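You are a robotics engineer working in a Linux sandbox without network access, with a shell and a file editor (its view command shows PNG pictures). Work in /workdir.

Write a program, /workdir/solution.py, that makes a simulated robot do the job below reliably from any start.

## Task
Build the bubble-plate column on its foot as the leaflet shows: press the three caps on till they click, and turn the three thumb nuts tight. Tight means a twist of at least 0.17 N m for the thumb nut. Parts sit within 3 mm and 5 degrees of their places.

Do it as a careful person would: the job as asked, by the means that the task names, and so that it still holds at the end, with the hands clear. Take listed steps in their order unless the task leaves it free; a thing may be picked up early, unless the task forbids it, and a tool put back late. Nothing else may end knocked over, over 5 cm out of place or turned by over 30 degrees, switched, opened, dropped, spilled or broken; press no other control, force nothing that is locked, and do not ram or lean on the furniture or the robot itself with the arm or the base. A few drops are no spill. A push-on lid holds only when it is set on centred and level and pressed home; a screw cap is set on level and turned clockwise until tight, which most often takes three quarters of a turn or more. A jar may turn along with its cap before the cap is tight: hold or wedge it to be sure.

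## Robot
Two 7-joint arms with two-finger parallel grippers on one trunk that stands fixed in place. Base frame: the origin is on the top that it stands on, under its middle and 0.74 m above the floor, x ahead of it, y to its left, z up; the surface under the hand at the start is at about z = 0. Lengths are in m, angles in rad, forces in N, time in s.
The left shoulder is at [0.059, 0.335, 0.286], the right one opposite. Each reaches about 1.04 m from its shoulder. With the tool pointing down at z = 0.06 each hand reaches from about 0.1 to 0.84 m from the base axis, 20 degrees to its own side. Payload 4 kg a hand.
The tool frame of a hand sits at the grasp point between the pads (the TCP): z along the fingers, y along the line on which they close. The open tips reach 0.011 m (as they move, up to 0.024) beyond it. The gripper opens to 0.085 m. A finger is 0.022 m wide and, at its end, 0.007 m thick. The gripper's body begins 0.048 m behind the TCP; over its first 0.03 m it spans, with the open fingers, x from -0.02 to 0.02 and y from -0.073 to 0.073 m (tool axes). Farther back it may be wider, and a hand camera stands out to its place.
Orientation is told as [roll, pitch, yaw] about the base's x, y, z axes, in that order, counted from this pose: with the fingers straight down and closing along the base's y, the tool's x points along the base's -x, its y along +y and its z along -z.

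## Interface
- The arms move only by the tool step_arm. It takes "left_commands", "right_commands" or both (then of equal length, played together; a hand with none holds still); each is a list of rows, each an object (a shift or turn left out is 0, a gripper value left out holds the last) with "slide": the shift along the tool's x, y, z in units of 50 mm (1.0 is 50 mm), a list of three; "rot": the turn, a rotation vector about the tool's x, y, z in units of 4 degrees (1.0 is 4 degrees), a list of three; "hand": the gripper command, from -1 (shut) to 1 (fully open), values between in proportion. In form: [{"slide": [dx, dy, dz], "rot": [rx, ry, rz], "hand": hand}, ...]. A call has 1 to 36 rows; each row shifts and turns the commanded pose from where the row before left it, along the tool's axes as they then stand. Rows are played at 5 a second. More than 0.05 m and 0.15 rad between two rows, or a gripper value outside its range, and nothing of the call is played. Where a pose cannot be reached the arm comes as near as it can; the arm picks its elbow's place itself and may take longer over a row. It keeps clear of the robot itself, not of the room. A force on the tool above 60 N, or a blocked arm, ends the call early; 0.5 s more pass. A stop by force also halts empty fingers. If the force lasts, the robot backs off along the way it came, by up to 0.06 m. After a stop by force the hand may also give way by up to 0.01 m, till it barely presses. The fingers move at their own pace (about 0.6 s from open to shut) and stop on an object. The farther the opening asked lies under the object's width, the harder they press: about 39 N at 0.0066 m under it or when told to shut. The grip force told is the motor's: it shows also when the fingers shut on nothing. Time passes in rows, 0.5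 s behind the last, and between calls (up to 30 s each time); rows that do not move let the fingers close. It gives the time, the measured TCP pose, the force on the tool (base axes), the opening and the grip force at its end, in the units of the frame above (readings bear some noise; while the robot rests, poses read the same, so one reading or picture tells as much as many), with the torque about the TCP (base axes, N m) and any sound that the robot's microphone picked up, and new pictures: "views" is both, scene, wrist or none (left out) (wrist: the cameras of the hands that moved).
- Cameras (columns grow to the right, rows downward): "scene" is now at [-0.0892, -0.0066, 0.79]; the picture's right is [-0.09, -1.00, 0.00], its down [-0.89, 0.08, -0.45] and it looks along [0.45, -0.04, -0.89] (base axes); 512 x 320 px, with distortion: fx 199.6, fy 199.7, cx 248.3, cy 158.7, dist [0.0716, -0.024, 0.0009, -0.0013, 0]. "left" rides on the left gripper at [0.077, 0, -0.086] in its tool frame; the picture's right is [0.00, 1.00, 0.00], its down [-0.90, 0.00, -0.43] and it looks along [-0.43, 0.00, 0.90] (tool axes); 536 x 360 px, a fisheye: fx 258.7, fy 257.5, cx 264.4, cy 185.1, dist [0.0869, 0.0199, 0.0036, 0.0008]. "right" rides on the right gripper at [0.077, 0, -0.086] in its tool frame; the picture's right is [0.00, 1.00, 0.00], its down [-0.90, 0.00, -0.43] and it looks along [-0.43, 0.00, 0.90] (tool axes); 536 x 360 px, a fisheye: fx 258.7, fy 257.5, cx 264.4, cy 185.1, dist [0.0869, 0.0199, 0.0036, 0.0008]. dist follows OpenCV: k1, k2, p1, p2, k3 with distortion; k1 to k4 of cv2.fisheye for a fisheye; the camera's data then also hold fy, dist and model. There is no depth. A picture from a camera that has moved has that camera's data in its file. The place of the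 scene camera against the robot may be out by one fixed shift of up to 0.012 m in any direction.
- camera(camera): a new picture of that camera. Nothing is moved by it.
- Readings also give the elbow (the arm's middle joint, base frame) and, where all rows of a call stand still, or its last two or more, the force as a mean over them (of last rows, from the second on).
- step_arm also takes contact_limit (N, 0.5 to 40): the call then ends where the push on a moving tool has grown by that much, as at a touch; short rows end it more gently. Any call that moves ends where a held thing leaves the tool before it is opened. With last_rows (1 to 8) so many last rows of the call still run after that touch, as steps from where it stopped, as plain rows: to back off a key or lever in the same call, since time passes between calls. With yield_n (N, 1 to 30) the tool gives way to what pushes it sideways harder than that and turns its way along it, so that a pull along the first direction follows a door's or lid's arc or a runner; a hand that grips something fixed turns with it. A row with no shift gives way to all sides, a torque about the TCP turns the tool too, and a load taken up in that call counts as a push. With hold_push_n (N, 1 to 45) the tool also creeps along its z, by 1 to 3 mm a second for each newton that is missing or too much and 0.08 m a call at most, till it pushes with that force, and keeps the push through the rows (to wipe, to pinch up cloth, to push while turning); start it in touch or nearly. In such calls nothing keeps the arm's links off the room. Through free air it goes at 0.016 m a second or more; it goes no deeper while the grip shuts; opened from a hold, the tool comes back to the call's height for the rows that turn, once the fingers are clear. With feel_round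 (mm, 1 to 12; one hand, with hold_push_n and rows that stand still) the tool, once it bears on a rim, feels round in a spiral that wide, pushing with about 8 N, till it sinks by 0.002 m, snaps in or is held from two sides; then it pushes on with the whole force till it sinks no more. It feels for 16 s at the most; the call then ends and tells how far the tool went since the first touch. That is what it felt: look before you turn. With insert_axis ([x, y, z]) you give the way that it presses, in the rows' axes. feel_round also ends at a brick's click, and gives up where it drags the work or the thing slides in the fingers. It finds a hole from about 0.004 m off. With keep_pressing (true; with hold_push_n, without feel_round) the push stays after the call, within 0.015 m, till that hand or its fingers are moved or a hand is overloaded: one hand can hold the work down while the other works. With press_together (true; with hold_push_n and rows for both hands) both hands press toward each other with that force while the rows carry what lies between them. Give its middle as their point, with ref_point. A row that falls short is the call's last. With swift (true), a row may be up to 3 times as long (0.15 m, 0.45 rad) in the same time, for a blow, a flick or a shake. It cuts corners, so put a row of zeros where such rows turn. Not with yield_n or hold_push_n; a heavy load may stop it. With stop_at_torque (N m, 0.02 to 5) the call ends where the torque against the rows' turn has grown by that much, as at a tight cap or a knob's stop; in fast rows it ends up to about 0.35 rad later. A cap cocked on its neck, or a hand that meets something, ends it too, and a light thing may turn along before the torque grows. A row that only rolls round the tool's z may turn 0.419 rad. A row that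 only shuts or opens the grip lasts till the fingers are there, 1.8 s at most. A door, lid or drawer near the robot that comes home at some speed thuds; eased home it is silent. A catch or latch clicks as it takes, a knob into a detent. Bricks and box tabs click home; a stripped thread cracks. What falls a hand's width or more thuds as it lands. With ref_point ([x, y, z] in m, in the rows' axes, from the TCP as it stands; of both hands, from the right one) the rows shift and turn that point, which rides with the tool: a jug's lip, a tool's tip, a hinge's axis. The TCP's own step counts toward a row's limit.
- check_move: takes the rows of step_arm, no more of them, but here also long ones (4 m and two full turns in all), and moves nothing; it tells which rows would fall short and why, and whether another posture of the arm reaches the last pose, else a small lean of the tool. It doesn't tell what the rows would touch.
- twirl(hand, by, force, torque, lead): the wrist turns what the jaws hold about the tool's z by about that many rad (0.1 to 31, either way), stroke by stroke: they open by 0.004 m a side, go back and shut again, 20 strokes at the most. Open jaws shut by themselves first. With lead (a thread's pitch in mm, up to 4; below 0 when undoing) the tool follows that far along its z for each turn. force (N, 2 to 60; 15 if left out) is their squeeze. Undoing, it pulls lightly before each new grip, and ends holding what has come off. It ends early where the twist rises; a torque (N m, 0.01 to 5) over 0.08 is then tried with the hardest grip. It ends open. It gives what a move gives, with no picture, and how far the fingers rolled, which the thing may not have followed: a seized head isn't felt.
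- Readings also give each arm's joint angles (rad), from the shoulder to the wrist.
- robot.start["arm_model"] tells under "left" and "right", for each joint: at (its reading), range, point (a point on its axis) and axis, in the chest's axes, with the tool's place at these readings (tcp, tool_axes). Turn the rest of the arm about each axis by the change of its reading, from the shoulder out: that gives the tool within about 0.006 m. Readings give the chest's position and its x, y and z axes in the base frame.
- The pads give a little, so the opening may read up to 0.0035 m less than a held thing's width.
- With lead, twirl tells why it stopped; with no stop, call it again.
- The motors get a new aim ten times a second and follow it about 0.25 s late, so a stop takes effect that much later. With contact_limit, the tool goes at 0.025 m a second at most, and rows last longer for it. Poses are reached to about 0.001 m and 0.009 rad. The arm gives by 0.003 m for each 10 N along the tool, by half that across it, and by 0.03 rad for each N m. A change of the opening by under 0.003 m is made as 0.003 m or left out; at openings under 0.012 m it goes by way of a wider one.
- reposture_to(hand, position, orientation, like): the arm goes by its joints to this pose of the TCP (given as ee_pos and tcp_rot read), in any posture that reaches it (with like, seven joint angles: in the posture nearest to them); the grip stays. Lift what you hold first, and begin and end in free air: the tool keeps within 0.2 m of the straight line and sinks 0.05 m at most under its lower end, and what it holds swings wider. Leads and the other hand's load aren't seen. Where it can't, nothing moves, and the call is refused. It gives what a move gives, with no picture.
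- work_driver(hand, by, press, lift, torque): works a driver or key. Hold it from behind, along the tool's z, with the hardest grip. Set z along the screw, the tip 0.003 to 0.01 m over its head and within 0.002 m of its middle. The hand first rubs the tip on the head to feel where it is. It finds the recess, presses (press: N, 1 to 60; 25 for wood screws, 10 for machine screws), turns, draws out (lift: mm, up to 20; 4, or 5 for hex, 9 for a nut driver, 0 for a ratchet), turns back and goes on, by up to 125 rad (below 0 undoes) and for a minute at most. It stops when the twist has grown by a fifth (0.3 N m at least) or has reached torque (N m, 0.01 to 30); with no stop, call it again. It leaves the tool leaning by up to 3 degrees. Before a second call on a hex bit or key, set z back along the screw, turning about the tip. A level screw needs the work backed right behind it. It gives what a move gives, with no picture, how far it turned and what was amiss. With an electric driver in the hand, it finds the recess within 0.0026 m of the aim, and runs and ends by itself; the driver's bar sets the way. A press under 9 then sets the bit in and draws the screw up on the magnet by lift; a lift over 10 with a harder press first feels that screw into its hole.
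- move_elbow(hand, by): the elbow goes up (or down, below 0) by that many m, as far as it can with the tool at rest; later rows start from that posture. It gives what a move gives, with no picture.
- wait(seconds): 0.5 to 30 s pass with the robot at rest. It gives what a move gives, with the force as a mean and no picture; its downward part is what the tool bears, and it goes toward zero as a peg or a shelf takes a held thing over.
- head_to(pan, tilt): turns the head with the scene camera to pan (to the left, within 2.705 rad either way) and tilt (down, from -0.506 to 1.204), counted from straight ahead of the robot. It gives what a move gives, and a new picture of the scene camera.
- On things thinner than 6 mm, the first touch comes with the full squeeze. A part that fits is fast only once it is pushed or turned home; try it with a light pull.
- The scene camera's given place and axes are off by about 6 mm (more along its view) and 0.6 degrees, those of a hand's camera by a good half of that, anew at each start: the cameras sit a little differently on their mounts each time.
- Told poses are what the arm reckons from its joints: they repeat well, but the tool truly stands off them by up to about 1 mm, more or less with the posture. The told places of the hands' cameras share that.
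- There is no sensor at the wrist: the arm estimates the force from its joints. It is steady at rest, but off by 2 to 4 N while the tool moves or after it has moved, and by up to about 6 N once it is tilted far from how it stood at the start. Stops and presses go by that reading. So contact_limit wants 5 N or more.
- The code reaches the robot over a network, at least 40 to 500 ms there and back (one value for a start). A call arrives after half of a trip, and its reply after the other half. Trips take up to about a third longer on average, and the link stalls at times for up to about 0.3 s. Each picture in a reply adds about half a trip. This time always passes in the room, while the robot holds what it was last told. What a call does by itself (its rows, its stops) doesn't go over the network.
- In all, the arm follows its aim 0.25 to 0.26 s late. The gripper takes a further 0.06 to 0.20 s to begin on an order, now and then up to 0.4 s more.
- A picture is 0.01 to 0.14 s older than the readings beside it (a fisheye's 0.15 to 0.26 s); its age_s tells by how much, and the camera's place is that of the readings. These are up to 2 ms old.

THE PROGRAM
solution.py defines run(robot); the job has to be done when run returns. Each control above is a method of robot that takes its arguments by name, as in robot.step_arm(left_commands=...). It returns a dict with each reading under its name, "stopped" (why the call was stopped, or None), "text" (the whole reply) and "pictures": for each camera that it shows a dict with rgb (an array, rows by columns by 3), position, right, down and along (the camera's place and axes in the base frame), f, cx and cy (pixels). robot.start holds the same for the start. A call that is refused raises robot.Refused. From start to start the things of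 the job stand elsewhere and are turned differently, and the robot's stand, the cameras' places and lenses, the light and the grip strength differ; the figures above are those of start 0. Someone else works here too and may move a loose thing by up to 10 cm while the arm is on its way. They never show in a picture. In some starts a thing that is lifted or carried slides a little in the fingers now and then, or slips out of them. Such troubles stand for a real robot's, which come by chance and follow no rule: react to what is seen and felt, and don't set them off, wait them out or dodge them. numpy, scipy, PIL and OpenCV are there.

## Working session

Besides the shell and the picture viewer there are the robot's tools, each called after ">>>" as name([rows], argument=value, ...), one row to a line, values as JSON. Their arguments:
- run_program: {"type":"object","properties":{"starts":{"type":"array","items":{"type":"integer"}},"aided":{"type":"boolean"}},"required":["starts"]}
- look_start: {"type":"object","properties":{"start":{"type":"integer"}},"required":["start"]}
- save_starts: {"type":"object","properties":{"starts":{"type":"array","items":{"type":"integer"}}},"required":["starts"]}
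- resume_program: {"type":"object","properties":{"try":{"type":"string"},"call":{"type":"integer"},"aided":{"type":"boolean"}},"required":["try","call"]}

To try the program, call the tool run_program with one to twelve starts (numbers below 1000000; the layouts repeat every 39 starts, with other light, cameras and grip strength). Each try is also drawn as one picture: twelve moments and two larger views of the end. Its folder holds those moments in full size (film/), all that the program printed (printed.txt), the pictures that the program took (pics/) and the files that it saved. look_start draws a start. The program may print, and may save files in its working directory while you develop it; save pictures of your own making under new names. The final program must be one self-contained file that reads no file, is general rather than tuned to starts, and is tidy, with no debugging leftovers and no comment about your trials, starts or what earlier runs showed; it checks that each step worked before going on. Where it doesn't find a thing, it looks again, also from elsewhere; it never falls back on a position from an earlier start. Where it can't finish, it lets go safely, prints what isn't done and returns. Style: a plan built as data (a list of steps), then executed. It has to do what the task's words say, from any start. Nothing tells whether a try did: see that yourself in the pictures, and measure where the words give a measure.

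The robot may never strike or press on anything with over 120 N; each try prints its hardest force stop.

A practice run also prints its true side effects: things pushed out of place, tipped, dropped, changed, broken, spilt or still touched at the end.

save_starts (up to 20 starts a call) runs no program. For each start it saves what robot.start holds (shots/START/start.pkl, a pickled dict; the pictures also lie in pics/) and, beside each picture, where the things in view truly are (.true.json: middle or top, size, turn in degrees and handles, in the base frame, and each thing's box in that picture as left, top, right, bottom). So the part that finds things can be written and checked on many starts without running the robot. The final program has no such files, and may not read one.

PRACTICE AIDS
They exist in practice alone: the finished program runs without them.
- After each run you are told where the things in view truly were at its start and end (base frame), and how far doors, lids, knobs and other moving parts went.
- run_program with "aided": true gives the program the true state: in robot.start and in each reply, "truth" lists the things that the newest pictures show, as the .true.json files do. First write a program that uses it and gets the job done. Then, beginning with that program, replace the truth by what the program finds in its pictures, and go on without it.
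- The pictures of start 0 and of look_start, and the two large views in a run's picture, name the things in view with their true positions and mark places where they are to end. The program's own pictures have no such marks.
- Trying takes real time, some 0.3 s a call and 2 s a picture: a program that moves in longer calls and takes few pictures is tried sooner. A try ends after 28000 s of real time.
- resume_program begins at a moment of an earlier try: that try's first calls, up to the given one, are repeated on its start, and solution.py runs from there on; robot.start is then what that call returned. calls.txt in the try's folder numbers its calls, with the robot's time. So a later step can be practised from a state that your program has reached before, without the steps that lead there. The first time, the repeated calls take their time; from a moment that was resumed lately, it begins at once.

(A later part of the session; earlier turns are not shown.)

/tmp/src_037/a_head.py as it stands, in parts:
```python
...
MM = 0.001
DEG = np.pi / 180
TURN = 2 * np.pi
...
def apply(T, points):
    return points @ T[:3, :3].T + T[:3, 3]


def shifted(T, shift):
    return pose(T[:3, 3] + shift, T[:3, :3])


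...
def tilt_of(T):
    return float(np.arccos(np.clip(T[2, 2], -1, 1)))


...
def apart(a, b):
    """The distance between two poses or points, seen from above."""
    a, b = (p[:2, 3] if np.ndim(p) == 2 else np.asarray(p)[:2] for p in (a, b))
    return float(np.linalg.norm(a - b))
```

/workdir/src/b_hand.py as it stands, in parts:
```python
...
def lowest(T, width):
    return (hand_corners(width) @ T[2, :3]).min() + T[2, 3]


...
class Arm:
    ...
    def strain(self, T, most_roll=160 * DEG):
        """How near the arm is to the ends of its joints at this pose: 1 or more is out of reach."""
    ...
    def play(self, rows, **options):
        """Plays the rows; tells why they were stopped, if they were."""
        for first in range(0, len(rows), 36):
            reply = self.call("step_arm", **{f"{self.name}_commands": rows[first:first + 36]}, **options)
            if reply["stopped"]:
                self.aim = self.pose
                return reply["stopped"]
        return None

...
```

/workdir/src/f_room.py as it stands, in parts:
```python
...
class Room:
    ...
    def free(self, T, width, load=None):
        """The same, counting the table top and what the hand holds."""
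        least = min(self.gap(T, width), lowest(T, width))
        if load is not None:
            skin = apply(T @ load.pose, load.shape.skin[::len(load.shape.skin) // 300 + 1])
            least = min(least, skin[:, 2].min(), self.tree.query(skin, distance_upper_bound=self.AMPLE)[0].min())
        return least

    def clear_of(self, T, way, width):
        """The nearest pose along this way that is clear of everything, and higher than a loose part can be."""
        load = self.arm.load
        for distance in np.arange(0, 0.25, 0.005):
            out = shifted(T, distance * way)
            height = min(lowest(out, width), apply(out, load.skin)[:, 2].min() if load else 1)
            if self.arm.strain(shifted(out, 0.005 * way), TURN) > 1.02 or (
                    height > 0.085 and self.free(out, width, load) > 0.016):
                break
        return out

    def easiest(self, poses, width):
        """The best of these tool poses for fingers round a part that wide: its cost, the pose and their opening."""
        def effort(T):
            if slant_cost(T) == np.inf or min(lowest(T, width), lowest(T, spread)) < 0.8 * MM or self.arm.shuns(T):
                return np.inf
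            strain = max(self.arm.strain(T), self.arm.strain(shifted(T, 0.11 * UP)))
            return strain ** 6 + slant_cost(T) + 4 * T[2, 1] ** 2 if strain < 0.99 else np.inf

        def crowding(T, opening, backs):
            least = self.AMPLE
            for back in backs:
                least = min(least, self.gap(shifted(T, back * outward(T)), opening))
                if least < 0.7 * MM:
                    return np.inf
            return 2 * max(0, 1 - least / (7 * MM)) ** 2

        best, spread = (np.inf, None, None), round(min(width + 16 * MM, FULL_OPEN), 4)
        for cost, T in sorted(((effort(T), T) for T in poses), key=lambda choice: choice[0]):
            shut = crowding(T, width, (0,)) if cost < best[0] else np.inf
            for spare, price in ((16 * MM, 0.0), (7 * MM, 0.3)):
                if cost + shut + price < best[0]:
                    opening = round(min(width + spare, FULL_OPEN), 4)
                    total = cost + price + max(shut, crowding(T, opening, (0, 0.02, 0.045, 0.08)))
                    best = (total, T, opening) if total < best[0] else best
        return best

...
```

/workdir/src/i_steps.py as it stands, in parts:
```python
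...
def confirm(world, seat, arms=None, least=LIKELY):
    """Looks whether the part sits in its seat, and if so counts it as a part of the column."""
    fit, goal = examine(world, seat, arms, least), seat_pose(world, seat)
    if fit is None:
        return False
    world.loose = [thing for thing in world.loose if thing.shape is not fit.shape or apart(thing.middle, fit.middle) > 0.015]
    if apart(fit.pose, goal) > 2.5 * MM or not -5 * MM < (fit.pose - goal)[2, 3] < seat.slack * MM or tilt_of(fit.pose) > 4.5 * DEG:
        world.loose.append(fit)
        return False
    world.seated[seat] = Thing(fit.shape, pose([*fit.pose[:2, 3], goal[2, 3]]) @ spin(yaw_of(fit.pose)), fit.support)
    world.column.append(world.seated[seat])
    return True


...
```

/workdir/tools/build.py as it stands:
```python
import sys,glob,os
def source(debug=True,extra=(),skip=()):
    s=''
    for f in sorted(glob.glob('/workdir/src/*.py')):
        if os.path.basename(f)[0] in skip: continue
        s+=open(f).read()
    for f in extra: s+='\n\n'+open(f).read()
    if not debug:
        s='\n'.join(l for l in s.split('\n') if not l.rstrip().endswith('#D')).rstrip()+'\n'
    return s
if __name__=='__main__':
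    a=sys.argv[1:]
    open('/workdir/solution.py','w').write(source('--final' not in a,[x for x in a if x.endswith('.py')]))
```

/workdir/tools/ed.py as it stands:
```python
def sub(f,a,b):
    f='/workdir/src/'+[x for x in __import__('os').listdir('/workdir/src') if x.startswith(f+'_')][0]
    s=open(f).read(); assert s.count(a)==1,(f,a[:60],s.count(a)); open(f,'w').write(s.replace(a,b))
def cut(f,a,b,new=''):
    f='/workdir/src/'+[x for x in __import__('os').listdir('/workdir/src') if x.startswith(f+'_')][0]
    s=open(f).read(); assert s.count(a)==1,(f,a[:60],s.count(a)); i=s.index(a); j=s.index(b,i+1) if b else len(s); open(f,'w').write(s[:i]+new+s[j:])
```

```bash
cd /workdir; f=runs/038_start11/log.txt; sed -n '835,880p' $f | grep -v "picture v" | sed 's/  */ /g; s/q \[[^]]*\]//; s/step_arm //' | cut -c1-190; echo ....; sed -n '968,1010p' $f | grep  "lower\|examined\|load\|TROU\|crept" | sed 's/  */ /g'; grep -h "examined nut" runs/038*/log.txt | sed 's/  */ /g' | cut -c14-120
```

```text
 [1678] l=2 contact_limit=8 p [397.9 97.1 175.7] yaw 135.9 tilt 0.4 F [-1.0, 0.5, -0.8] w 0.0239  
 crept [-0.8 -0.4 -0.1] [ 0.23 -0.05 -0. ]
 load [-0.7 0. 0.6] [-0.1 -1.2 0. ] 0.93 0.81 TRUE-EST [ 0.3 0. -1.1] yaw 131.0 tilt 0
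 [1681] l=1 p [397.9 97. 175.9] yaw 135.8 tilt 0.4 F [-1.0, 0.5, -0.9] w 0.0239  
 [1683] l=2 contact_limit=8 p [396.5 96. 169.1] yaw 135.3 tilt 0.5 F [-0.6, 0.4, -1.2] w 0.0239  
 crept [0.4 0.6 0.5] [-0.17 0.24 -0.52]
 [1687] l=7 contact_limit=6 p [397.3 96.8 164.1] yaw 136.2 tilt 0.2 F [-0.9, 1.6, 1.5] w 0.0236  
 [1690] l=6 contact_limit=6 p [397.3 96.8 164.1] yaw 136.3 tilt 0.3 F [-0.2, 1.1, -0.5] w 0.0236  stopped in row 4 (left hand): the force on the tool changed by as much as was asked; the com
 lower [0.2 0.2 1.3]
 [1693] l=1 p [397.3 96.8 164.1] yaw 136.3 tilt 0.3 F [-0.2, 0.7, -0.8] w 0.0236  
 [1696] l=1 p [397.3 96.8 164.1] yaw 136.3 tilt 0.3 F [0.0, 0.9, -1.0] w 0.0395  
 [1697] l=4 p [397.9 96.9 176.1] yaw 136.3 tilt 0.3 F [-0.4, 1.3, -1.4] w 0.0401  
 [1699] l=2 p [397.7 96.7 191. ] yaw 136.3 tilt 0.3 F [0.3, 2.0, -1.2] w 0.0401  
 [1702] l=1 p [397. 96.5 220.1] yaw 136.3 tilt 0.3 F [1.3, 2.3, 0.7] w 0.0851  
 [1707] l=21 p [405.8 124.3 219.9] yaw 44.6 tilt 0.2 F [0.7, 1.0, -0.9] w 0.0851  
 [1708] l=1 p [405.6 124.4 199. ] yaw 44.7 tilt 0.1 F [0.3, 3.2, -0.6] w 0.0851  
 [1715] l=24 p [369.8 109. 198.9] yaw 150.0 tilt 0.4 F [1.2, 0.8, -1.8] w 0.0851  
 [1722] l=24 p [386.8 75.5 198.9] yaw -105.1 tilt 0.4 F [1.1, -1.2, -0.9] w 0.0851  
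 [1724] move_elbow hand=left by=0.25 p [386.8 75.5 198.9] yaw -105.2 tilt 0.3 F [0.0, 0.1, -0.5] w 0.0851  
 examined nut [-0.5 -0.5 2. ] yaw 0.0 tilt 2.3 0.64 TRUE-EST [ 0.3 0.6 -2. ] yaw 134.0 tilt 0
TROUBLE the nut does not sit in its place
 [1729] l=4 p [386.5 75.5 211.4] yaw -105.2 tilt 0.4 F [1.5, -0.4, -2.2] w 0.0851  
 [1730] l=1 p [386.5 75.5 211. ] yaw -105.2 tilt 0.3 F [1.6, -0.2, -2.2] w 0.0851  
STEP set nut 1 on its rod
 [1737] l=20 p [161.5 602.7 381.7] yaw -110.1 tilt 0.2 F [0.3, 1.0, 0.0] w 0.0851  
 [1739] move_elbow hand=left by=0.25 p [161.4 602.7 381.7] yaw -110.1 tilt 0.2 F [0.4, 1.5, 0.7] w 0.0851  
 [1742] l=1 p [158.4 602.6 380.7] yaw -110.1 tilt 0.1 F [0.5, 1.5, -0.1] w 0.0851  
 [1751] r=33 p [421.2 96.8 203.9] yaw -15.2 tilt 0.0 F [0.5, -0.6, 0.5] w 0.0851  
 [1753] r=1 p [418.7 95.5 199.2] yaw -15.0 tilt 0.2 F [-0.3, -0.6, 0.0] w 0.0851  
 [1760] r=24 p [386.8 74. 199.3] yaw -120.1 tilt 0.3 F [-0.4, 0.6, -0.6] w 0.0851  
 [1768] r=27 p [382.1 122.6 199.3] yaw 120.2 tilt 0.2 F [-0.4, -0.5, 0.7] w 0.0851  
 [1770] move_elbow hand=right by=0.25 p [382.6 122.5 199.6] yaw 120.3 tilt 0.3 F [-0.9, -0.3, 0.7] w 0.0851  
 examined nut [-0.2 -0.3 0.6] yaw 0.0 tilt 0.8 0.6 TRUE-EST [ 0.2 0.5 -0.6] yaw 134.0 tilt 0
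STEP run nut 1 down
 [1777] r=19 p [393.5 100.1 187.8] yaw -155.7 tilt 0.1 F [-1.4, 0.8, -0.4] w 0.0395  
 [1780] r=3 contact_limit=8 p [393.6 100. 176.3] yaw -155.9 tilt 0.0 F [-0.9, -0.5, 1.0] w 0.0395  
 crept [0.2 0.1 0.3] [-0.11 -0.11 0.1 ]
 [1783] r=8 contact_limit=8 p [393.5 99.8 162.7] yaw -155.9 tilt 0.2 F [-0.9, -0.4, 1.3] w 0.0395  
 crept [ 0.3 0.3 -0.2] [-0.11 -0.11 0.1 ]
....
 load [-0.3 0. 0.2] [ 0.1 -0.4 0. ] 0.89 0.89 TRUE-EST [ 0.1 -0.2 -0.8] yaw -73.0 tilt 0
 crept [ 0.6 -0.3 0.1] [ 0.02 -0.06 0.03]
 load [-0.2 0. 0.2] [ 0.1 -0.3 -0. ] 0.89 0.89 TRUE-EST [ 0.5 0.1 -0.9] yaw -73.0 tilt 0
 crept [ 0.5 -0.4 -0.5] [ 0.02 -0.06 0.03]
 lower [ 0.2 -0.2 1.6]
 examined nut [ 0.1 -0.4 2. ] yaw -0.0 tilt 1.0 0.68 TRUE-EST [-0.1 0.6 -2. ] yaw -73.0 tilt 0
TROUBLE the nut does not sit in its place
 examined nut [ 0. -0.3 1.4] yaw 0.0 tilt 1.3 0.66 TRUE-EST [-0.1 0.5 -1.4] yaw -73.0 tilt 0
 crept [-0.9 -0.7 -0.1] [-0.34 0. 0.19]
 [-0.5 -0.5 2. ] yaw 0.0 tilt 2.3 0.64 TRUE-EST [ 0.3 0.6 -2. ] yaw 134.0 tilt 0
 [-0.2 -0.3 0.6] yaw 0.0 tilt 0.8 0.6 TRUE-EST [ 0.2 0.5 -0.6] yaw 134.0 tilt 0
 [-0.1 -0.3 -3.8] yaw -0.0 tilt 0.9 0.56 TRUE-EST [ 0.2 0.5 -0.2] yaw -73.0 tilt 0
 [ 0.1 -0.4 2. ] yaw -0.0 tilt 1.0 0.68 TRUE-EST [-0.1 0.6 -2. ] yaw -73.0 tilt 0
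 [ 0. -0.3 1.4] yaw 0.0 tilt 1.3 0.66 TRUE-EST [-0.1 0.5 -1.4] yaw -73.0 tilt 0
 [-0.5 -0.3 -3.7] yaw -0.0 tilt 1.0 0.66 TRUE-EST [ 0.3 0.6 -0.3] yaw 59.0 tilt 0
 [0. 0.7 1.4] yaw -0.0 tilt 2.1 0.66 TRUE-EST [ 0.1 -0.5 -1.4] yaw 66.0 tilt 0
 [ 0.2 -0. -3.4] yaw 0.0 tilt 1.4 0.61 TRUE-EST [ 0.1 0. -0.6] yaw -155.0 tilt 0
 [-0. 0.3 -5. ] yaw -0.0 tilt 1.2 0.64 TRUE-EST [ 0.1 -0.2 0. ] yaw 136.0 tilt 0
 [-0.8 -0.5 -0. ] yaw 0.0 tilt 2.4 0.64 TRUE-EST [-0.1 0.4 0. ] yaw 106.0 tilt 0
 [-0.6 -0.6 -4.2] yaw 0.0 tilt 2.5 0.63 TRUE-EST [-0.2 0.4 0.2] yaw -104.0 tilt 0
 [-0.1 0.4 -0.3] yaw 0.0 tilt 1.0 0.62 TRUE-EST [-0.4 -0. 0.3] yaw -153.0 tilt 0
 [-0.5 0.3 -5. ] yaw 0.0 tilt 0.7 0.61 TRUE-EST [-0.1 -0. 1. ] yaw -9.0 tilt 0
 [-0.3 0.5 1.1] yaw 0.0 tilt 1.5 0.58 TRUE-EST [-0.3 -0.6 -1.1] yaw 55.0 tilt 0
 [ 0. 0.3 -4.3] yaw -0.0 tilt 1.3 0.64 TRUE-EST [-0.6 -0.4 0.3] yaw -160.0 tilt 0
 [-0.7 -0.5 0. ] yaw -0.0 tilt 1.7 0.61 TRUE-EST [ 1.1 -0.3 -0. ] yaw -57.0 tilt 0
 [-0.3 -0.4 -3.8] yaw 0.0 tilt 1.9 0.66 TRUE-EST [ 0.9 -0.7 -0.2] yaw 93.0 tilt 0
 [-0.1 0.1 0.7] yaw -0.0 tilt 0.4 0.6 TRUE-EST [ 0.7 -0.7 -0.7] yaw -12.0 tilt 0
 [-0.1 0.2 -3.9] yaw -0.0 tilt 0.5 0.64 TRUE-EST [ 0.7 -0.6 -0.1] yaw 132.0 tilt 0
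 [0.5 0.2 0.1] yaw 0.0 tilt 1.6 0.61 TRUE-EST [ 0.3 -1. -0.1] yaw 8.0 tilt 0
 [-0.7 0.6 -4. ] yaw 0.0 tilt 2.5 0.65 TRUE-EST [ 1.1 -1.4 0. ] yaw 144.0 tilt 0
 [-0.5 -0.7 0.3] yaw -0.0 tilt 1.4 0.55 TRUE-EST [ 1. -0.3 -0.3] yaw 71.0 tilt 0
 [-0.6 -0. -3.4] yaw 0.0 tilt 2.5 0.6 TRUE-EST [ 0.9 -0.7 -0.6] yaw -144.0 tilt 0
 [-0.6 0. -4.3] yaw -0.0 tilt 2.6 0.59 TRUE-EST [ 1. -0.8 -0.7] yaw 155.0 tilt 0
 [ 0.1 -0.5 0.4] yaw 0.0 tilt 1.3 0.61 TRUE-EST [ 0.7 -0.2 -0.4] yaw 116.0 tilt 0
 [ 0.4 -0.2 -3.3] yaw -0.0 tilt 1.5 0.65 TRUE-EST [ 0.5 -0.3 -0.7] yaw -89.0 tilt 0
 [ 0.5 -0.3 -4.7] yaw 0.0 tilt 1.6 0.62 TRUE-EST [ 0.5 -0.2 -0.3] yaw 151.0 tilt 0
 [-0.1 0. 0.7] yaw -0.0 tilt 0.8 0.59 TRUE-EST [ 0.8 -1. -0.7] yaw -28.0 tilt 0
 [ 0.2 0.1 -3.2] yaw -0.0 tilt 1.9 0.62 TRUE-EST [ 0.6 -1. -0.8] yaw 114.0 tilt 0
 [ 0.3 0.3 -4.8] yaw -0.0 tilt 2.5 0.61 TRUE-EST [ 0.5 -1. -1.2] yaw -34.0 tilt 0
```

```bash
cd /workdir; f=runs/038_start5/log.txt; sed -n '432,480p' $f | grep -v "picture v" | sed 's/  */ /g; s/step_arm //' | cut -c1-200
```

```text
 again cap [153.6 359.9 0.3] yaw -0.0 tilt 0.2 0.9
 blob [154. 360.] 49 cap/0/0 0.90 cap/180/20 0.39 cap/90/10 0.49
 grasp cap None
 grasp cap ('right', 0.75, 0.0356, '[ 3.2 -2.7 30. ] yaw 140.0 tilt 15.0', 'tool', '[156.8 357.2 30.4] yaw 140.0 tilt 14.9')
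 [968] r=35 p [ 159.8 -601.8 383.3] yaw 109.9 tilt 0.3 F [2.0, -0.1, -1.8] w 0.0851 q [-0.2 -0.1 0.9 1.7 0.1 1.5 -0.1] 
 [970] r=1 p [ 159.1 -603. 380. ] yaw 110.0 tilt 0.3 F [2.4, 0.8, -1.6] w 0.0851 q [-0.2 -0.1 0.9 1.7 0.1 1.5 -0.1] 
 [978] l=27 p [287.1 -89. 179.9] yaw -134.8 tilt 0.3 F [0.9, -0.3, 0.5] w 0.0851 q [ 1.3 0.5 0.4 1.6 -0.2 1.1 -1.7] 
 [986] l=23 p [ 282. -114.3 180.6] yaw 120.1 tilt 0.1 F [-0.2, -1.0, -0.2] w 0.0851 q [ 1.1 0.6 -0.1 1.5 0. 1.1 -0.1] 
 [994] l=23 p [265.1 -91.5 180.1] yaw 14.9 tilt 0.1 F [-0.2, 0.1, 0.3] w 0.0851 q [ 0.8 0.6 -0.5 1.6 0.3 1.1 1.5] 
 [996] move_elbow hand=left by=0.25 p [264.7 -91.8 180. ] yaw 15.0 tilt 0.1 F [0.6, -0.4, 0.2] w 0.0851 q [ 0.9 0.5 -0.4 1.6 0.2 1. 1.6] 
 again flange [407.9 -23. -0.1] yaw 21.0 tilt 0.4 0.75
 again nut [227.9 -17.2 0.6] yaw 0.0 tilt 0.1 0.83
 again nut [159.4 -49.9 0.5] yaw 0.0 tilt 0.1 0.81
 again nut [ 336.1 -212.8 -0.1] yaw -0.0 tilt 0.2 0.82
 [1006] l=31 p [161.6 603.2 381.6] yaw -110.2 tilt 0.1 F [1.3, -0.1, -0.9] w 0.0851 q [-0.4 -0.1 0.8 1.7 0.1 1.5 -0.1] 
 [1008] l=1 p [158.5 602.3 380.5] yaw -110.3 tilt 0.1 F [0.9, 0.2, -0.7] w 0.0851 q [-0.4 -0.1 0.8 1.7 0.1 1.5 -0.1] 
 [1019] r=36 p [239.9 318.9 283.5] yaw 138.3 tilt 14.1 F [0.9, 0.4, -1.3] w 0.0355 q [ 1.3 0.9 0.3 0.6 -0.5 1.6 -1.8] 
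 [1021] r=3 p [157.1 357.1 277.7] yaw 139.8 tilt 14.6 F [0.6, 1.1, 1.4] w 0.0355 q [ 1.4 1. 0.3 0.5 -0.5 1.6 -2. ] 
 [1024] r=1 p [155. 357.2 275.3] yaw 140.3 tilt 15.1 F [1.0, -0.4, 0.9] w 0.0355 q [ 1.4 1. 0.3 0.5 -0.5 1.6 -2. ] 
 track cap [-0. 0.1 -0. ] 0.78 0.78
 -> [153.6 359.9 0.3] yaw 140.0 tilt 0.2 TRUE-EST [-0.6 0.1 0.2] yaw -172.0 tilt 0
 [1034] r=36 contact_limit=8 p [155.6 357.2 178.3] yaw 140.3 tilt 15.1 F [1.2, 1.0, 1.9] w 0.0355 q [ 1.4 1. 0.3 0.8 -0.5 1.3 -1.9] 
 [1042] r=36 contact_limit=8 p [155.4 357.4 78.4] yaw 140.3 tilt 15.2 F [1.9, -0.7, 1.0] w 0.0355 q [ 1.4 1.1 0.3 0.9 -0.5 1.1 -1.8] 
 [1045] r=8 contact_limit=8 p [154.9 357.5 55.9] yaw 140.3 tilt 15.2 F [0.7, 0.9, 1.3] w 0.0355 q [ 1.4 1.1 0.3 0.9 -0.5 1.1 -1.8] 
 crept [ 1.7 -0.4 -0.5] [0.32 0.44 0.27]
 track cap [ 0.1 0.1 -0.1] 0.83 0.83
 -> [153.7 360. 0.3] yaw 140.0 tilt 0.2 TRUE-EST [-0.6 0. 0.2] yaw -172.0 tilt 0
 [1050] r=14 contact_limit=8 p [157.3 357.5 30.7] yaw 139.8 tilt 14.8 F [0.4, 0.1, 0.4] w 0.0355 q [ 1.4 1.1 0.3 1. -0.5 1. -1.8] 
 crept [-0.5 -0.2 -0.6] [-0.08 -0.12 -0.11]
 track cap [ 0.1 0.1 -0. ] 0.87 0.87
 -> [153.7 360. 0.2] yaw 140.0 tilt 0.1 TRUE-EST [-0.6 -0. 0.3] yaw -172.0 tilt 0
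 [1054] r=1 p [157.3 357.5 30.8] yaw 139.9 tilt 14.7 F [0.3, -0.1, 0.4] w 0.0196 q [ 1.4 1.1 0.3 1. -0.5 1. -1.8] 
 held [ -3.4 0.2 -30.7] yaw 0.1 tilt 14.8 0.78 planned [ -3.7 0. -30.1] yaw 0.0 tilt 15.0 free [ -3.2 0.3 -31. ] yaw 0.2 tilt 14.8
 [1058] r=4 p [157. 357.7 40.7] yaw 139.9 tilt 14.7 F [0.4, 1.8, -3.0] w 0.0196 q [ 1.4 1.1 0.3 0.9 -0.5 1.1 -1.8] 
 [1066] r=36 p [155.2 358. 221.1] yaw 139.9 tilt 14.7 F [2.1, 0.8, -1.2] w 0.0196 q [ 1.4 0.9 0.3 0.7 -0.5 1.4 -1.9] 
 [1067] r=4 p [155.1 358.1 221.3] yaw 139.9 tilt 14.7 F [2.1, 0.9, -1.0] w 0.0196 q [ 1.4 0.9 0.3 0.7 -0.5 1.4 -1.9] 
TROUBLE the right arm does not get to its aim
 [1071] r=5 p [155.1 358.1 221.3] yaw 139.9 tilt 14.7 F [2.1, 0.8, -0.9] w 0.0196 q [ 1.4 0.9 0.3 0.7 -0.5 1.4 -1.9] 
 [1072] r=6 p [155.1 358.1 221.3] yaw 139.9 tilt 14.7 F [2.1, 0.8, -0.9] w 0.0196 q [ 1.4 0.9 0.3 0.7 -0.5 1.4 -1.9] 
 [1080] r=29 p [283.3 -96.5 141.3] yaw -132.3 tilt 15.0 F [-0.4, 0.5, -2.0] w 0.0196 q [ 0.9 0.4 0.1 1.9 -0. 1. 0.1] 
 [1081] r=1 p [282.8 -96.6 120.4] yaw -132.3 tilt 15.1 F [0.5, 1.3, 0.1] w 0.0196 q [ 0.9 0.5 0.1 1.9 -0. 1. 0.1] 
```

```bash
cd /workdir; for d in runs/029* runs/034* runs/038*; do awk '/^STEP/{s=$2" "$3} /    lower/{if (s=="set nut") {gsub(/[][]/," "); printf "%s ", $NF}}' $d/log.txt; done; echo; cat > /tmp/e3.py <<'E'
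import sys; sys.path.insert(0,'tools')
from ed import *
cut('f','    def clear_of(self, T, way, width):','    def easiest(','''    def clear_of(self, T, way, width):
        """The nearest pose along this way that is higher than a loose part can be, and as clear of things as it gets."""
        load, best, most = self.arm.load, T, -np.inf
        for distance in np.arange(0, 0.25, 0.005):
            out = shifted(T, distance * way)
            height = min(lowest(out, width), apply(out, load.skin)[:, 2].min() if load else 1)
            space = self.free(out, width, load) if height > 0.085 else height - 1
            if space > most + 1 * MM:
                best, most = out, space
            if space > 0.016 or self.arm.strain(shifted(out, 0.005 * way), TURN) > 1.02:
                break
        return best

''')
sub('i','''    if apart(fit.pose, goal) > 2.5 * MM or not -5 * MM < (fit.pose - goal)[2, 3] < seat.slack * MM or tilt_of(fit.pose) > 4.5 * DEG:
''','''    proud = (fit.pose - goal)[2, 3] / MM
    if apart(fit.pose, goal) > 2.5 * MM or not -5 < proud < max(seat.slack, 2.8) or tilt_of(fit.pose) > 4.5 * DEG:
''')
E
python3 /tmp/e3.py; python3 tools/build.py; for k in plate pipe cap glass gasket flange; do echo $k; grep -h "examined $k" runs/029*/log.txt runs/034*/log.txt runs/038*/log.txt | sed 's/[][]/ /g' | awk '{printf "%s/%s/%s ", $5,$9,$10}' | cut -c1-420; echo; done
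```

```text
0.6 0.6 0.9 2.3 0.3 0.7 0.8 0.8 0.6 -0. 0.6 1.3 1.3 0.8 0.9 0.7 0.5 0.3 1.3 0.7 0.6 0.8 0.3 0. 0.4 0.5 0.4 0.4 0.2 0.4 0.4 0.4 0.2 0.3 2.2 0. 0.4 0.5 0.4 0.4 0.1 0.4 0.8 0.8 1.1 1.3 1.6 1.3 1.3 0.6 0.9 0.9 0.6 0.5 0.3 0.2 0.4 -0.3 0.2 1. 
plate
-0./0.3/0.74 -0.1/0.1/0.72 -0.1/0.5/0.74 -0.2/0.0/0.74 -0.4/0.2/0.73 -0.2/0.4/0.75 -0.2/0.2/0.71 0./0.3/0.73 -0.1/0.2/0.73 -0.1/0.1/0.75 0./0.1/0.7 0.2/0.3/0.73 -0.5/0.2/0.75 0./0.1/0.74 

pipe
-1.7/0.7/0.53 -0.9/1.6/0.51 -1.4/1.6/0.52 -1.2/0.8/0.52 -1.5/1.5/0.51 -2.1/1.2/0.51 -2.7/0.6/0.47 -1.6/0.5/0.58 -1.6/1.1/0.48 -2.1/0.5/0.5 -1.3/1.0/0.52 -2.5/1.4/0.5 -1.2/1.5/0.55 -1.9/0.6/0.54 

cap
-0.5/0.3/0.71 -0.4/0.7/0.66 -0.5/0.1/0.69 -1.1/0.7/0.62 -0.7/0.4/0.68 -0.9/0.3/0.59 -1.5/0.7/0.71 -0.9/0.1/0.73 -0.6/0.5/0.71 -0.1/0.5/0.73 -0.4/0.5/0.72 -0.6/0.1/0.68 -1./1.2/0.67 -0.2/0.4/0.68 0./0.9/0.72 -0.9/0.7/0.72 -1.2/1.6/0.7 -1./0.8/0.73 -0.3/0.4/0.64 -0.5/0.5/0.61 -0.5/0.8/0.69 -0.2/1.3/0.77 -0.6/0.5/0.74 -0.5/0.7/0.7 -0.3/0.7/0.66 -0.2/0.2/0.74 -0.9/0.4/0.75 -0.5/0.6/0.7 -0.8/0.3/0.7 -1.2/0.4/0.73 -1./0.8/

glass
0.2/0.3/0.47 0.1/0.9/0.49 -0.1/0.1/0.56 0.4/0.2/0.52 0.1/0.3/0.5 0.1/0.1/0.51 0.1/0.2/0.54 0.1/0.2/0.51 0.8/0.3/0.52 0./0.4/0.55 0./0.3/0.55 0.1/0.3/0.54 

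gasket
-0.1/0.2/0.64 -0.1/0.2/0.66 -0.1/0.1/0.63 0.5/0.1/0.76 0.1/0.2/0.67 -0.1/0.3/0.7 -0.2/0.3/0.66 0.1/0.1/0.73 0.2/0.1/0.72 -0.2/0.2/0.67 -0.6/0.1/0.77 -0.5/0.4/0.67 

flange
-0.5/0.1/0.75 -0.4/0.1/0.73 -0.9/0.1/0.73 -0.6/0.1/0.73 -0.9/0.0/0.79 -0.7/0.1/0.74 -0.5/0.1/0.74 -0.3/0.2/0.71 -0./0.1/0.68 -0.5/0.1/0.7 -0.3/0.0/0.76 -0.2/0.1/0.63 
```

>>> run_program(starts=[41,42,45,46,47,49,51,52], aided=true)

```text
start 41: the program ran to its end; ended at 2825 s after 1328 calls; force stops 0; side effects: none; picture: runs/039_start41/film.png
truly, at the start (base frame, m): bubble plate middle [0.445, 0.156, 0.027], turned 5.0 degrees; overflow pipe middle [0.435, 0.372, 0.024], turned -86.0 degrees; sight glass middle [0.28, -0.183, 0.035], turned 1.0 degrees; red gasket middle [0.251, -0.34, 0.005], turned -154.0 degrees; brass flange middle [0.412, -0.2, 0.018], turned -10.0 degrees; bubble cap middle [0.241, 0.338, 0.011], turned -107.0 degrees; bubble cap middle [0.334, -0.097, 0.011], turned -86.0 degrees; bubble cap middle [0.207, 0.065, 0.011], turned -142.0 degrees; thumb nut middle [0.446, -0.079, 0.008], turned -97.0 degrees; thumb nut middle [0.235, -0.088, 0.008], turned 94.0 degrees; thumb nut middle [0.101, -0.12, 0.008], turned -106.0 degrees; plate rest middle [0.455, 0.17, 0.009], turned -91.0 degrees; leaflet middle [0.643, 0.003, 0.133], turned -89.0 degrees; peg block middle [0.38, 0.32, 0.015], turned -90.0 degrees
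truly, at the end (base frame, m): bubble plate middle [0.34, 0.0, 0.057], turned 30.0 degrees; overflow pipe middle [0.34, -0.001, 0.057], turned -122.0 degrees; sight glass middle [0.34, -0.001, 0.086], turned -59.0 degrees; brass flange middle [0.341, 0.0, 0.141], turned 30.0 degrees; bubble cap middle [0.35, -0.018, 0.062], turned -2.0 degrees; bubble cap middle [0.35, 0.017, 0.062], turned 33.0 degrees; bubble cap middle [0.32, -0.001, 0.062], turned 94.0 degrees; thumb nut middle [0.394, 0.0, 0.135], turned 136.0 degrees; thumb nut middle [0.313, 0.047, 0.135], turned -23.0 degrees; thumb nut middle [0.313, -0.047, 0.135], turned -61.0 degrees
The column is built: all three caps clicked and all three nuts are tight.

start 42: the program ran to its end; ended at 3103 s after 1529 calls; force stops 0; side effects: none; picture: runs/039_start42/film.png
truly, at the start (base frame, m): bubble plate middle [0.398, 0.258, 0.021], turned -44.0 degrees; overflow pipe middle [0.491, 0.128, 0.024], turned 173.0 degrees; sight glass middle [0.209, 0.064, 0.035], turned -63.0 degrees; red gasket middle [0.171, -0.076, 0.005], turned 2.0 degrees; brass flange middle [0.427, -0.047, 0.018], turned -19.0 degrees; bubble cap middle [0.434, 0.386, 0.011], turned 147.0 degrees; bubble cap middle [0.242, 0.258, 0.011], turned 170.0 degrees; bubble cap middle [0.165, 0.364, 0.011], turned 19.0 degrees; thumb nut middle [0.373, -0.197, 0.008], turned -11.0 degrees; thumb nut middle [0.124, -0.243, 0.008], turned 25.0 degrees; thumb nut middle [0.459, 0.067, 0.008], turned -122.0 degrees; plate rest middle [0.465, 0.292, 0.009], turned -126.0 degrees; peg block middle [0.38, 0.42, 0.015], turned -90.0 degrees; leaflet middle [0.651, 0.011, 0.133], turned -89.0 degrees
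truly, at the end (base frame, m): bubble plate middle [0.34, 0.1, 0.057], turned -90.0 degrees; sight glass middle [0.34, 0.1, 0.085], turned 32.0 degrees; brass flange middle [0.34, 0.1, 0.141], turned 30.0 degrees; thumb nut middle [0.313, 0.147, 0.135], turned -101.0 degrees; thumb nut middle [0.313, 0.053, 0.135], turned -37.0 degrees; thumb nut middle [0.394, 0.1, 0.135], turned 134.0 degrees
lay the gasket on the glass: the gasket is no longer in its place
The column is built: all three caps clicked and all three nuts are tight.

start 45: the program ran to its end; ended at 1567 s after 719 calls; force stops 0; side effects: none; picture: runs/039_start45/film.png
truly, at the start (base frame, m): bubble plate middle [0.414, 0.333, 0.027], turned 173.0 degrees; overflow pipe middle [0.169, 0.362, 0.024], turned -179.0 degrees; sight glass middle [0.16, 0.125, 0.035], turned 156.0 degrees; red gasket middle [0.241, -0.107, 0.005], turned 147.0 degrees; brass flange middle [0.395, -0.02, 0.018], turned -101.0 degrees; bubble cap middle [0.169, 0.223, 0.011], turned 75.0 degrees; bubble cap middle [0.249, 0.274, 0.011], turned -124.0 degrees; bubble cap middle [0.247, 0.575, 0.011], turned 37.0 degrees; thumb nut middle [0.268, 0.019, 0.008], turned 72.0 degrees; thumb nut middle [0.202, -0.265, 0.008], turned -61.0 degrees; thumb nut middle [0.089, -0.098, 0.008], turned 147.0 degrees; peg block middle [0.38, 0.47, 0.015], turned -90.0 degrees; plate rest middle [0.383, 0.331, 0.009], turned -109.0 degrees; leaflet middle [0.637, 0.239, 0.133], turned -92.0 degrees
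truly, at the end (base frame, m): bubble plate middle [0.34, 0.15, 0.057], turned 150.0 degrees; overflow pipe middle [0.34, 0.15, 0.057], turned -86.0 degrees; sight glass middle [0.16, 0.125, 0.035], turned 156.0 degrees; red gasket middle [0.241, -0.107, 0.005], turned 147.0 degrees; brass flange middle [0.395, -0.02, 0.018], turned -101.0 degrees; bubble cap middle [0.169, 0.223, 0.011], turned 75.0 degrees; bubble cap middle [0.351, 0.168, 0.062], turned 71.0 degrees; bubble cap middle [0.247, 0.575, 0.011], turned 37.0 degrees; thumb nut middle [0.268, 0.019, 0.008], turned 72.0 degrees; thumb nut middle [0.202, -0.265, 0.008], turned -61.0 degrees; thumb nut middle [0.089, -0.098, 0.008], turned 147.0 degrees
set cap 2 on its riser: the fingers did not close on the cap
set cap 2 on its riser: the fingers did not close on the cap
set cap 2 on its riser: the fingers did not close on the cap
set cap 2 on its riser: the fingers did not close on the cap
set cap 2 on its riser: the fingers did not close on the cap
set cap 2 on its riser: the fingers did not close on the cap
set cap 2 on its riser: the fingers did not close on the cap
set cap 2 on its riser: the fingers did not close on the cap
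Not done: set cap 2 on its riser; press cap 2 till it clicks; set cap 3 on its riser; press cap 3 till it clicks; stand the glass on the plate; lay the gasket on the glass; slide the flange onto the rods; set nut 1 on its rod; run nut 1 down; set nut 2 on its rod; run nut 2 down; set nut 3 on its rod; run nut 3 down; turn the three nuts tight

start 46: the program ran to its end; ended at 3503 s after 1791 calls; force stops 0; side effects: none; picture: runs/039_start46/film.png
truly, at the start (base frame, m): bubble plate middle [0.453, 0.22, 0.021], turned 81.0 degrees; overflow pipe middle [0.349, 0.104, 0.032], turned 114.0 degrees; sight glass middle [0.147, 0.104, 0.035], turned 74.0 degrees; red gasket middle [0.187, -0.246, 0.005], turned 72.0 degrees; brass flange middle [0.309, -0.082, 0.018], turned 53.0 degrees; bubble cap middle [0.151, 0.453, 0.011], turned -31.0 degrees; bubble cap middle [0.217, 0.423, 0.011], turned 165.0 degrees; bubble cap middle [0.206, 0.201, 0.011], turned 20.0 degrees; thumb nut middle [0.509, -0.236, 0.008], turned 2.0 degrees; thumb nut middle [0.174, -0.07, 0.008], turned 179.0 degrees; thumb nut middle [0.321, -0.359, 0.008], turned -82.0 degrees; plate rest middle [0.391, 0.275, 0.009], turned -85.0 degrees; leaflet middle [0.66, 0.024, 0.133], turned -89.0 degrees; peg block middle [0.38, 0.42, 0.015], turned -90.0 degrees
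truly, at the end (base frame, m): bubble plate middle [0.34, 0.1, 0.057], turned 30.0 degrees; overflow pipe middle [0.341, 0.1, 0.057], turned 146.0 degrees; sight glass middle [0.34, 0.1, 0.085], turned -76.0 degrees; brass flange middle [0.34, 0.1, 0.141], turned 30.0 degrees; bubble cap middle [0.351, 0.082, 0.062], turned -91.0 degrees; bubble cap middle [0.32, 0.1, 0.062], turned -96.0 degrees; bubble cap middle [0.351, 0.118, 0.062], turned 60.0 degrees; thumb nut middle [0.394, 0.1, 0.135], turned 14.0 degrees; thumb nut middle [0.313, 0.053, 0.135], turned -38.0 degrees; thumb nut middle [0.313, 0.147, 0.135], turned 148.0 degrees
set nut 1 on its rod: the left arm was stopped in row 3 (left hand): the held thing left the tool; the commanded pose is now the measured one
set nut 3 on its rod: the left arm was stopped in row 22 (left hand): the held thing left the tool; the commanded pose is now the measured one
The column is built: all three caps clicked and all three nuts are tight.

start 47: the program ran to its end; ended at 3189 s after 1433 calls; force stops 0; side effects: none; picture: runs/039_start47/film.png
truly, at the start (base frame, m): bubble plate middle [0.34, 0.185, 0.023], turned -130.0 degrees; overflow pipe middle [0.298, 0.385, 0.024], turned 96.0 degrees; sight glass middle [0.18, -0.143, 0.035], turned 174.0 degrees; red gasket middle [0.403, -0.377, 0.005], turned -112.0 degrees; brass flange middle [0.405, -0.176, 0.018], turned 121.0 degrees; bubble cap middle [0.48, 0.401, 0.011], turned 23.0 degrees; bubble cap middle [0.15, 0.053, 0.011], turned 132.0 degrees; bubble cap middle [0.17, 0.299, 0.011], turned 29.0 degrees; thumb nut middle [0.277, -0.211, 0.008], turned 170.0 degrees; thumb nut middle [0.282, -0.149, 0.008],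 turned -113.0 degrees; thumb nut middle [0.227, 0.059, 0.008], turned 79.0 degrees; leaflet middle [0.631, -0.024, 0.133], turned -97.0 degrees; plate rest middle [0.301, 0.224, 0.009], turned -58.0 degrees; peg block middle [0.38, 0.32, 0.015], turned -90.0 degrees
truly, at the end (base frame, m): bubble plate middle [0.34, 0.0, 0.057], turned 150.0 degrees; overflow pipe middle [0.34, 0.0, 0.057], turned 86.0 degrees; sight glass middle [0.34, 0.0, 0.085], turned -129.0 degrees; brass flange middle [0.34, 0.0, 0.141], turned 30.0 degrees; bubble cap middle [0.35, -0.018, 0.062], turned -81.0 degrees; bubble cap middle [0.35, 0.018, 0.062], turned 153.0 degrees; bubble cap middle [0.319, 0.0, 0.062], turned -117.0 degrees; thumb nut middle [0.313, -0.047, 0.135], turned 121.0 degrees; thumb nut middle [0.313, 0.047, 0.135], turned 109.0 degrees; thumb nut middle [0.394, 0.0, 0.135], turned -45.0 degrees
The column is built: all three caps clicked and all three nuts are tight.

start 49: the program ran to its end; ended at 2616 s after 1370 calls; force stops 0; side effects: none; picture: runs/039_start49/film.png
truly, at the start (base frame, m): bubble plate middle [0.374, 0.22, 0.023], turned -18.0 degrees; overflow pipe middle [0.381, 0.518, 0.024], turned -15.0 degrees; sight glass middle [0.185, -0.139, 0.035], turned -111.0 degrees; red gasket middle [0.443, -0.347, 0.005], turned 127.0 degrees; brass flange middle [0.387, -0.108, 0.018], turned -86.0 degrees; bubble cap middle [0.226, 0.27, 0.011], turned 149.0 degrees; bubble cap middle [0.201, 0.124, 0.011], turned 161.0 degrees; bubble cap middle [0.452, 0.375, 0.011], turned 116.0 degrees; thumb nut middle [0.458, 0.035, 0.008], turned 46.0 degrees; thumb nut middle [0.239, -0.227, 0.008], turned 106.0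 degrees; thumb nut middle [0.206, 0.038, 0.008], turned -154.0 degrees; plate rest middle [0.313, 0.234, 0.009], turned -87.0 degrees; leaflet middle [0.623, 0.148, 0.133], turned -80.0 degrees
truly, at the end (base frame, m): bubble plate middle [0.34, 0.1, 0.057], turned -90.0 degrees; overflow pipe middle [0.34, 0.1, 0.057], turned -163.0 degrees; sight glass middle [0.34, 0.1, 0.085], turned 121.0 degrees; brass flange middle [0.34, 0.101, 0.141], turned -90.0 degrees; bubble cap middle [0.319, 0.1, 0.062], turned 145.0 degrees; bubble cap middle [0.35, 0.118, 0.062], turned -90.0 degrees; bubble cap middle [0.35, 0.082, 0.062], turned 80.0 degrees; thumb nut middle [0.394, 0.1, 0.135], turned -21.0 degrees; thumb nut middle [0.313, 0.053, 0.135], turned 34.0 degrees; thumb nut middle [0.313, 0.147, 0.135], turned -96.0 degrees
slide the flange onto the rods: the left arm was stopped in row 5 (left hand): the held thing left the tool; the commanded pose is now the measured one
The column is built: all three caps clicked and all three nuts are tight.

start 51: the program ran to its end; ended at 3103 s after 1508 calls; force stops 0; side effects: none; picture: runs/039_start51/film.png
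truly, at the start (base frame, m): bubble plate middle [0.215, 0.06, 0.014], turned 110.0 degrees; overflow pipe middle [0.445, 0.432, 0.024], turned -14.0 degrees; sight glass middle [0.236, -0.154, 0.035], turned -37.0 degrees; red gasket middle [0.362, -0.321, 0.005], turned -145.0 degrees; brass flange middle [0.421, -0.121, 0.018], turned -97.0 degrees; bubble cap middle [0.241, -0.062, 0.011], turned 156.0 degrees; bubble cap middle [0.203, 0.373, 0.011], turned 121.0 degrees; bubble cap middle [0.457, 0.319, 0.011], turned -77.0 degrees; thumb nut middle [0.428, -0.223, 0.008], turned 60.0 degrees; thumb nut middle [0.27, -0.269, 0.008], turned 89.0 degrees; thumb nut middle [0.103, 0.009, 0.008], turned -110.0 degrees; leaflet middle [0.637, 0.122, 0.133], turned -94.0 degrees; plate rest middle [0.4, 0.23, 0.009], turned -90.0 degrees; peg block middle [0.38, 0.37, 0.015], turned -90.0 degrees
truly, at the end (base frame, m): bubble plate middle [0.34, 0.049, 0.057], turned 30.0 degrees; sight glass middle [0.34, 0.05, 0.085], turned -50.0 degrees; brass flange middle [0.34, 0.05, 0.141], turned -90.0 degrees; thumb nut middle [0.313, 0.097, 0.135], turned -40.0 degrees; thumb nut middle [0.313, 0.003, 0.135], turned 103.0 degrees; thumb nut middle [0.394, 0.05, 0.135], turned -155.0 degrees
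slide the plate down the rods: the right arm was stopped in row 9 (right hand): the held thing left the tool; the commanded pose is now the measured one
The column is built: all three caps clicked and all three nuts are tight.

start 52: the program ran to its end; ended at 2917 s after 1459 calls; force stops 0; side effects: none; picture: runs/039_start52/film.png
truly, at the start (base frame, m): bubble plate middle [0.36, 0.304, 0.027], turned -63.0 degrees; overflow pipe middle [0.195, 0.262, 0.024], turned 2.0 degrees; sight glass middle [0.167, -0.028, 0.035], turned -83.0 degrees; red gasket middle [0.157, 0.157, 0.005], turned -161.0 degrees; brass flange middle [0.431, -0.073, 0.018], turned -158.0 degrees; bubble cap middle [0.304, 0.018, 0.011], turned -118.0 degrees; bubble cap middle [0.474, 0.121, 0.011], turned -179.0 degrees; bubble cap middle [0.233, 0.465, 0.011], turned 53.0 degrees; thumb nut middle [0.37, -0.221, 0.008], turned 157.0 degrees; thumb nut middle [0.325, -0.29, 0.008], turned -147.0 degrees; thumb nut middle [0.259, 0.004, 0.008], turned -165.0 degrees; plate rest middle [0.36, 0.304, 0.009], turned -78.0 degrees; peg block middle [0.38, 0.47, 0.015], turned -90.0 degrees; leaflet middle [0.66, 0.105, 0.133], turned -91.0 degrees
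truly, at the end (base frame, m): bubble plate middle [0.34, 0.15, 0.057], turned -90.0 degrees; overflow pipe middle [0.34, 0.15, 0.057], turned -3.0 degrees; sight glass middle [0.341, 0.15, 0.085], turned -159.0 degrees; brass flange middle [0.34, 0.15, 0.141], turned -90.0 degrees; bubble cap middle [0.32, 0.15, 0.062], turned 132.0 degrees; bubble cap middle [0.351, 0.167, 0.062], turned -160.0 degrees; bubble cap middle [0.35, 0.132, 0.062], turned -71.0 degrees; thumb nut middle [0.313, 0.197, 0.135], turned 145.0 degrees; thumb nut middle [0.313, 0.103, 0.135], turned 155.0 degrees; thumb nut middle [0.394, 0.15, 0.135], turned -139.0 degrees
stand the glass on the plate: the glass does not sit in its place
The column is built: all three caps clicked and all three nuts are tight.
```

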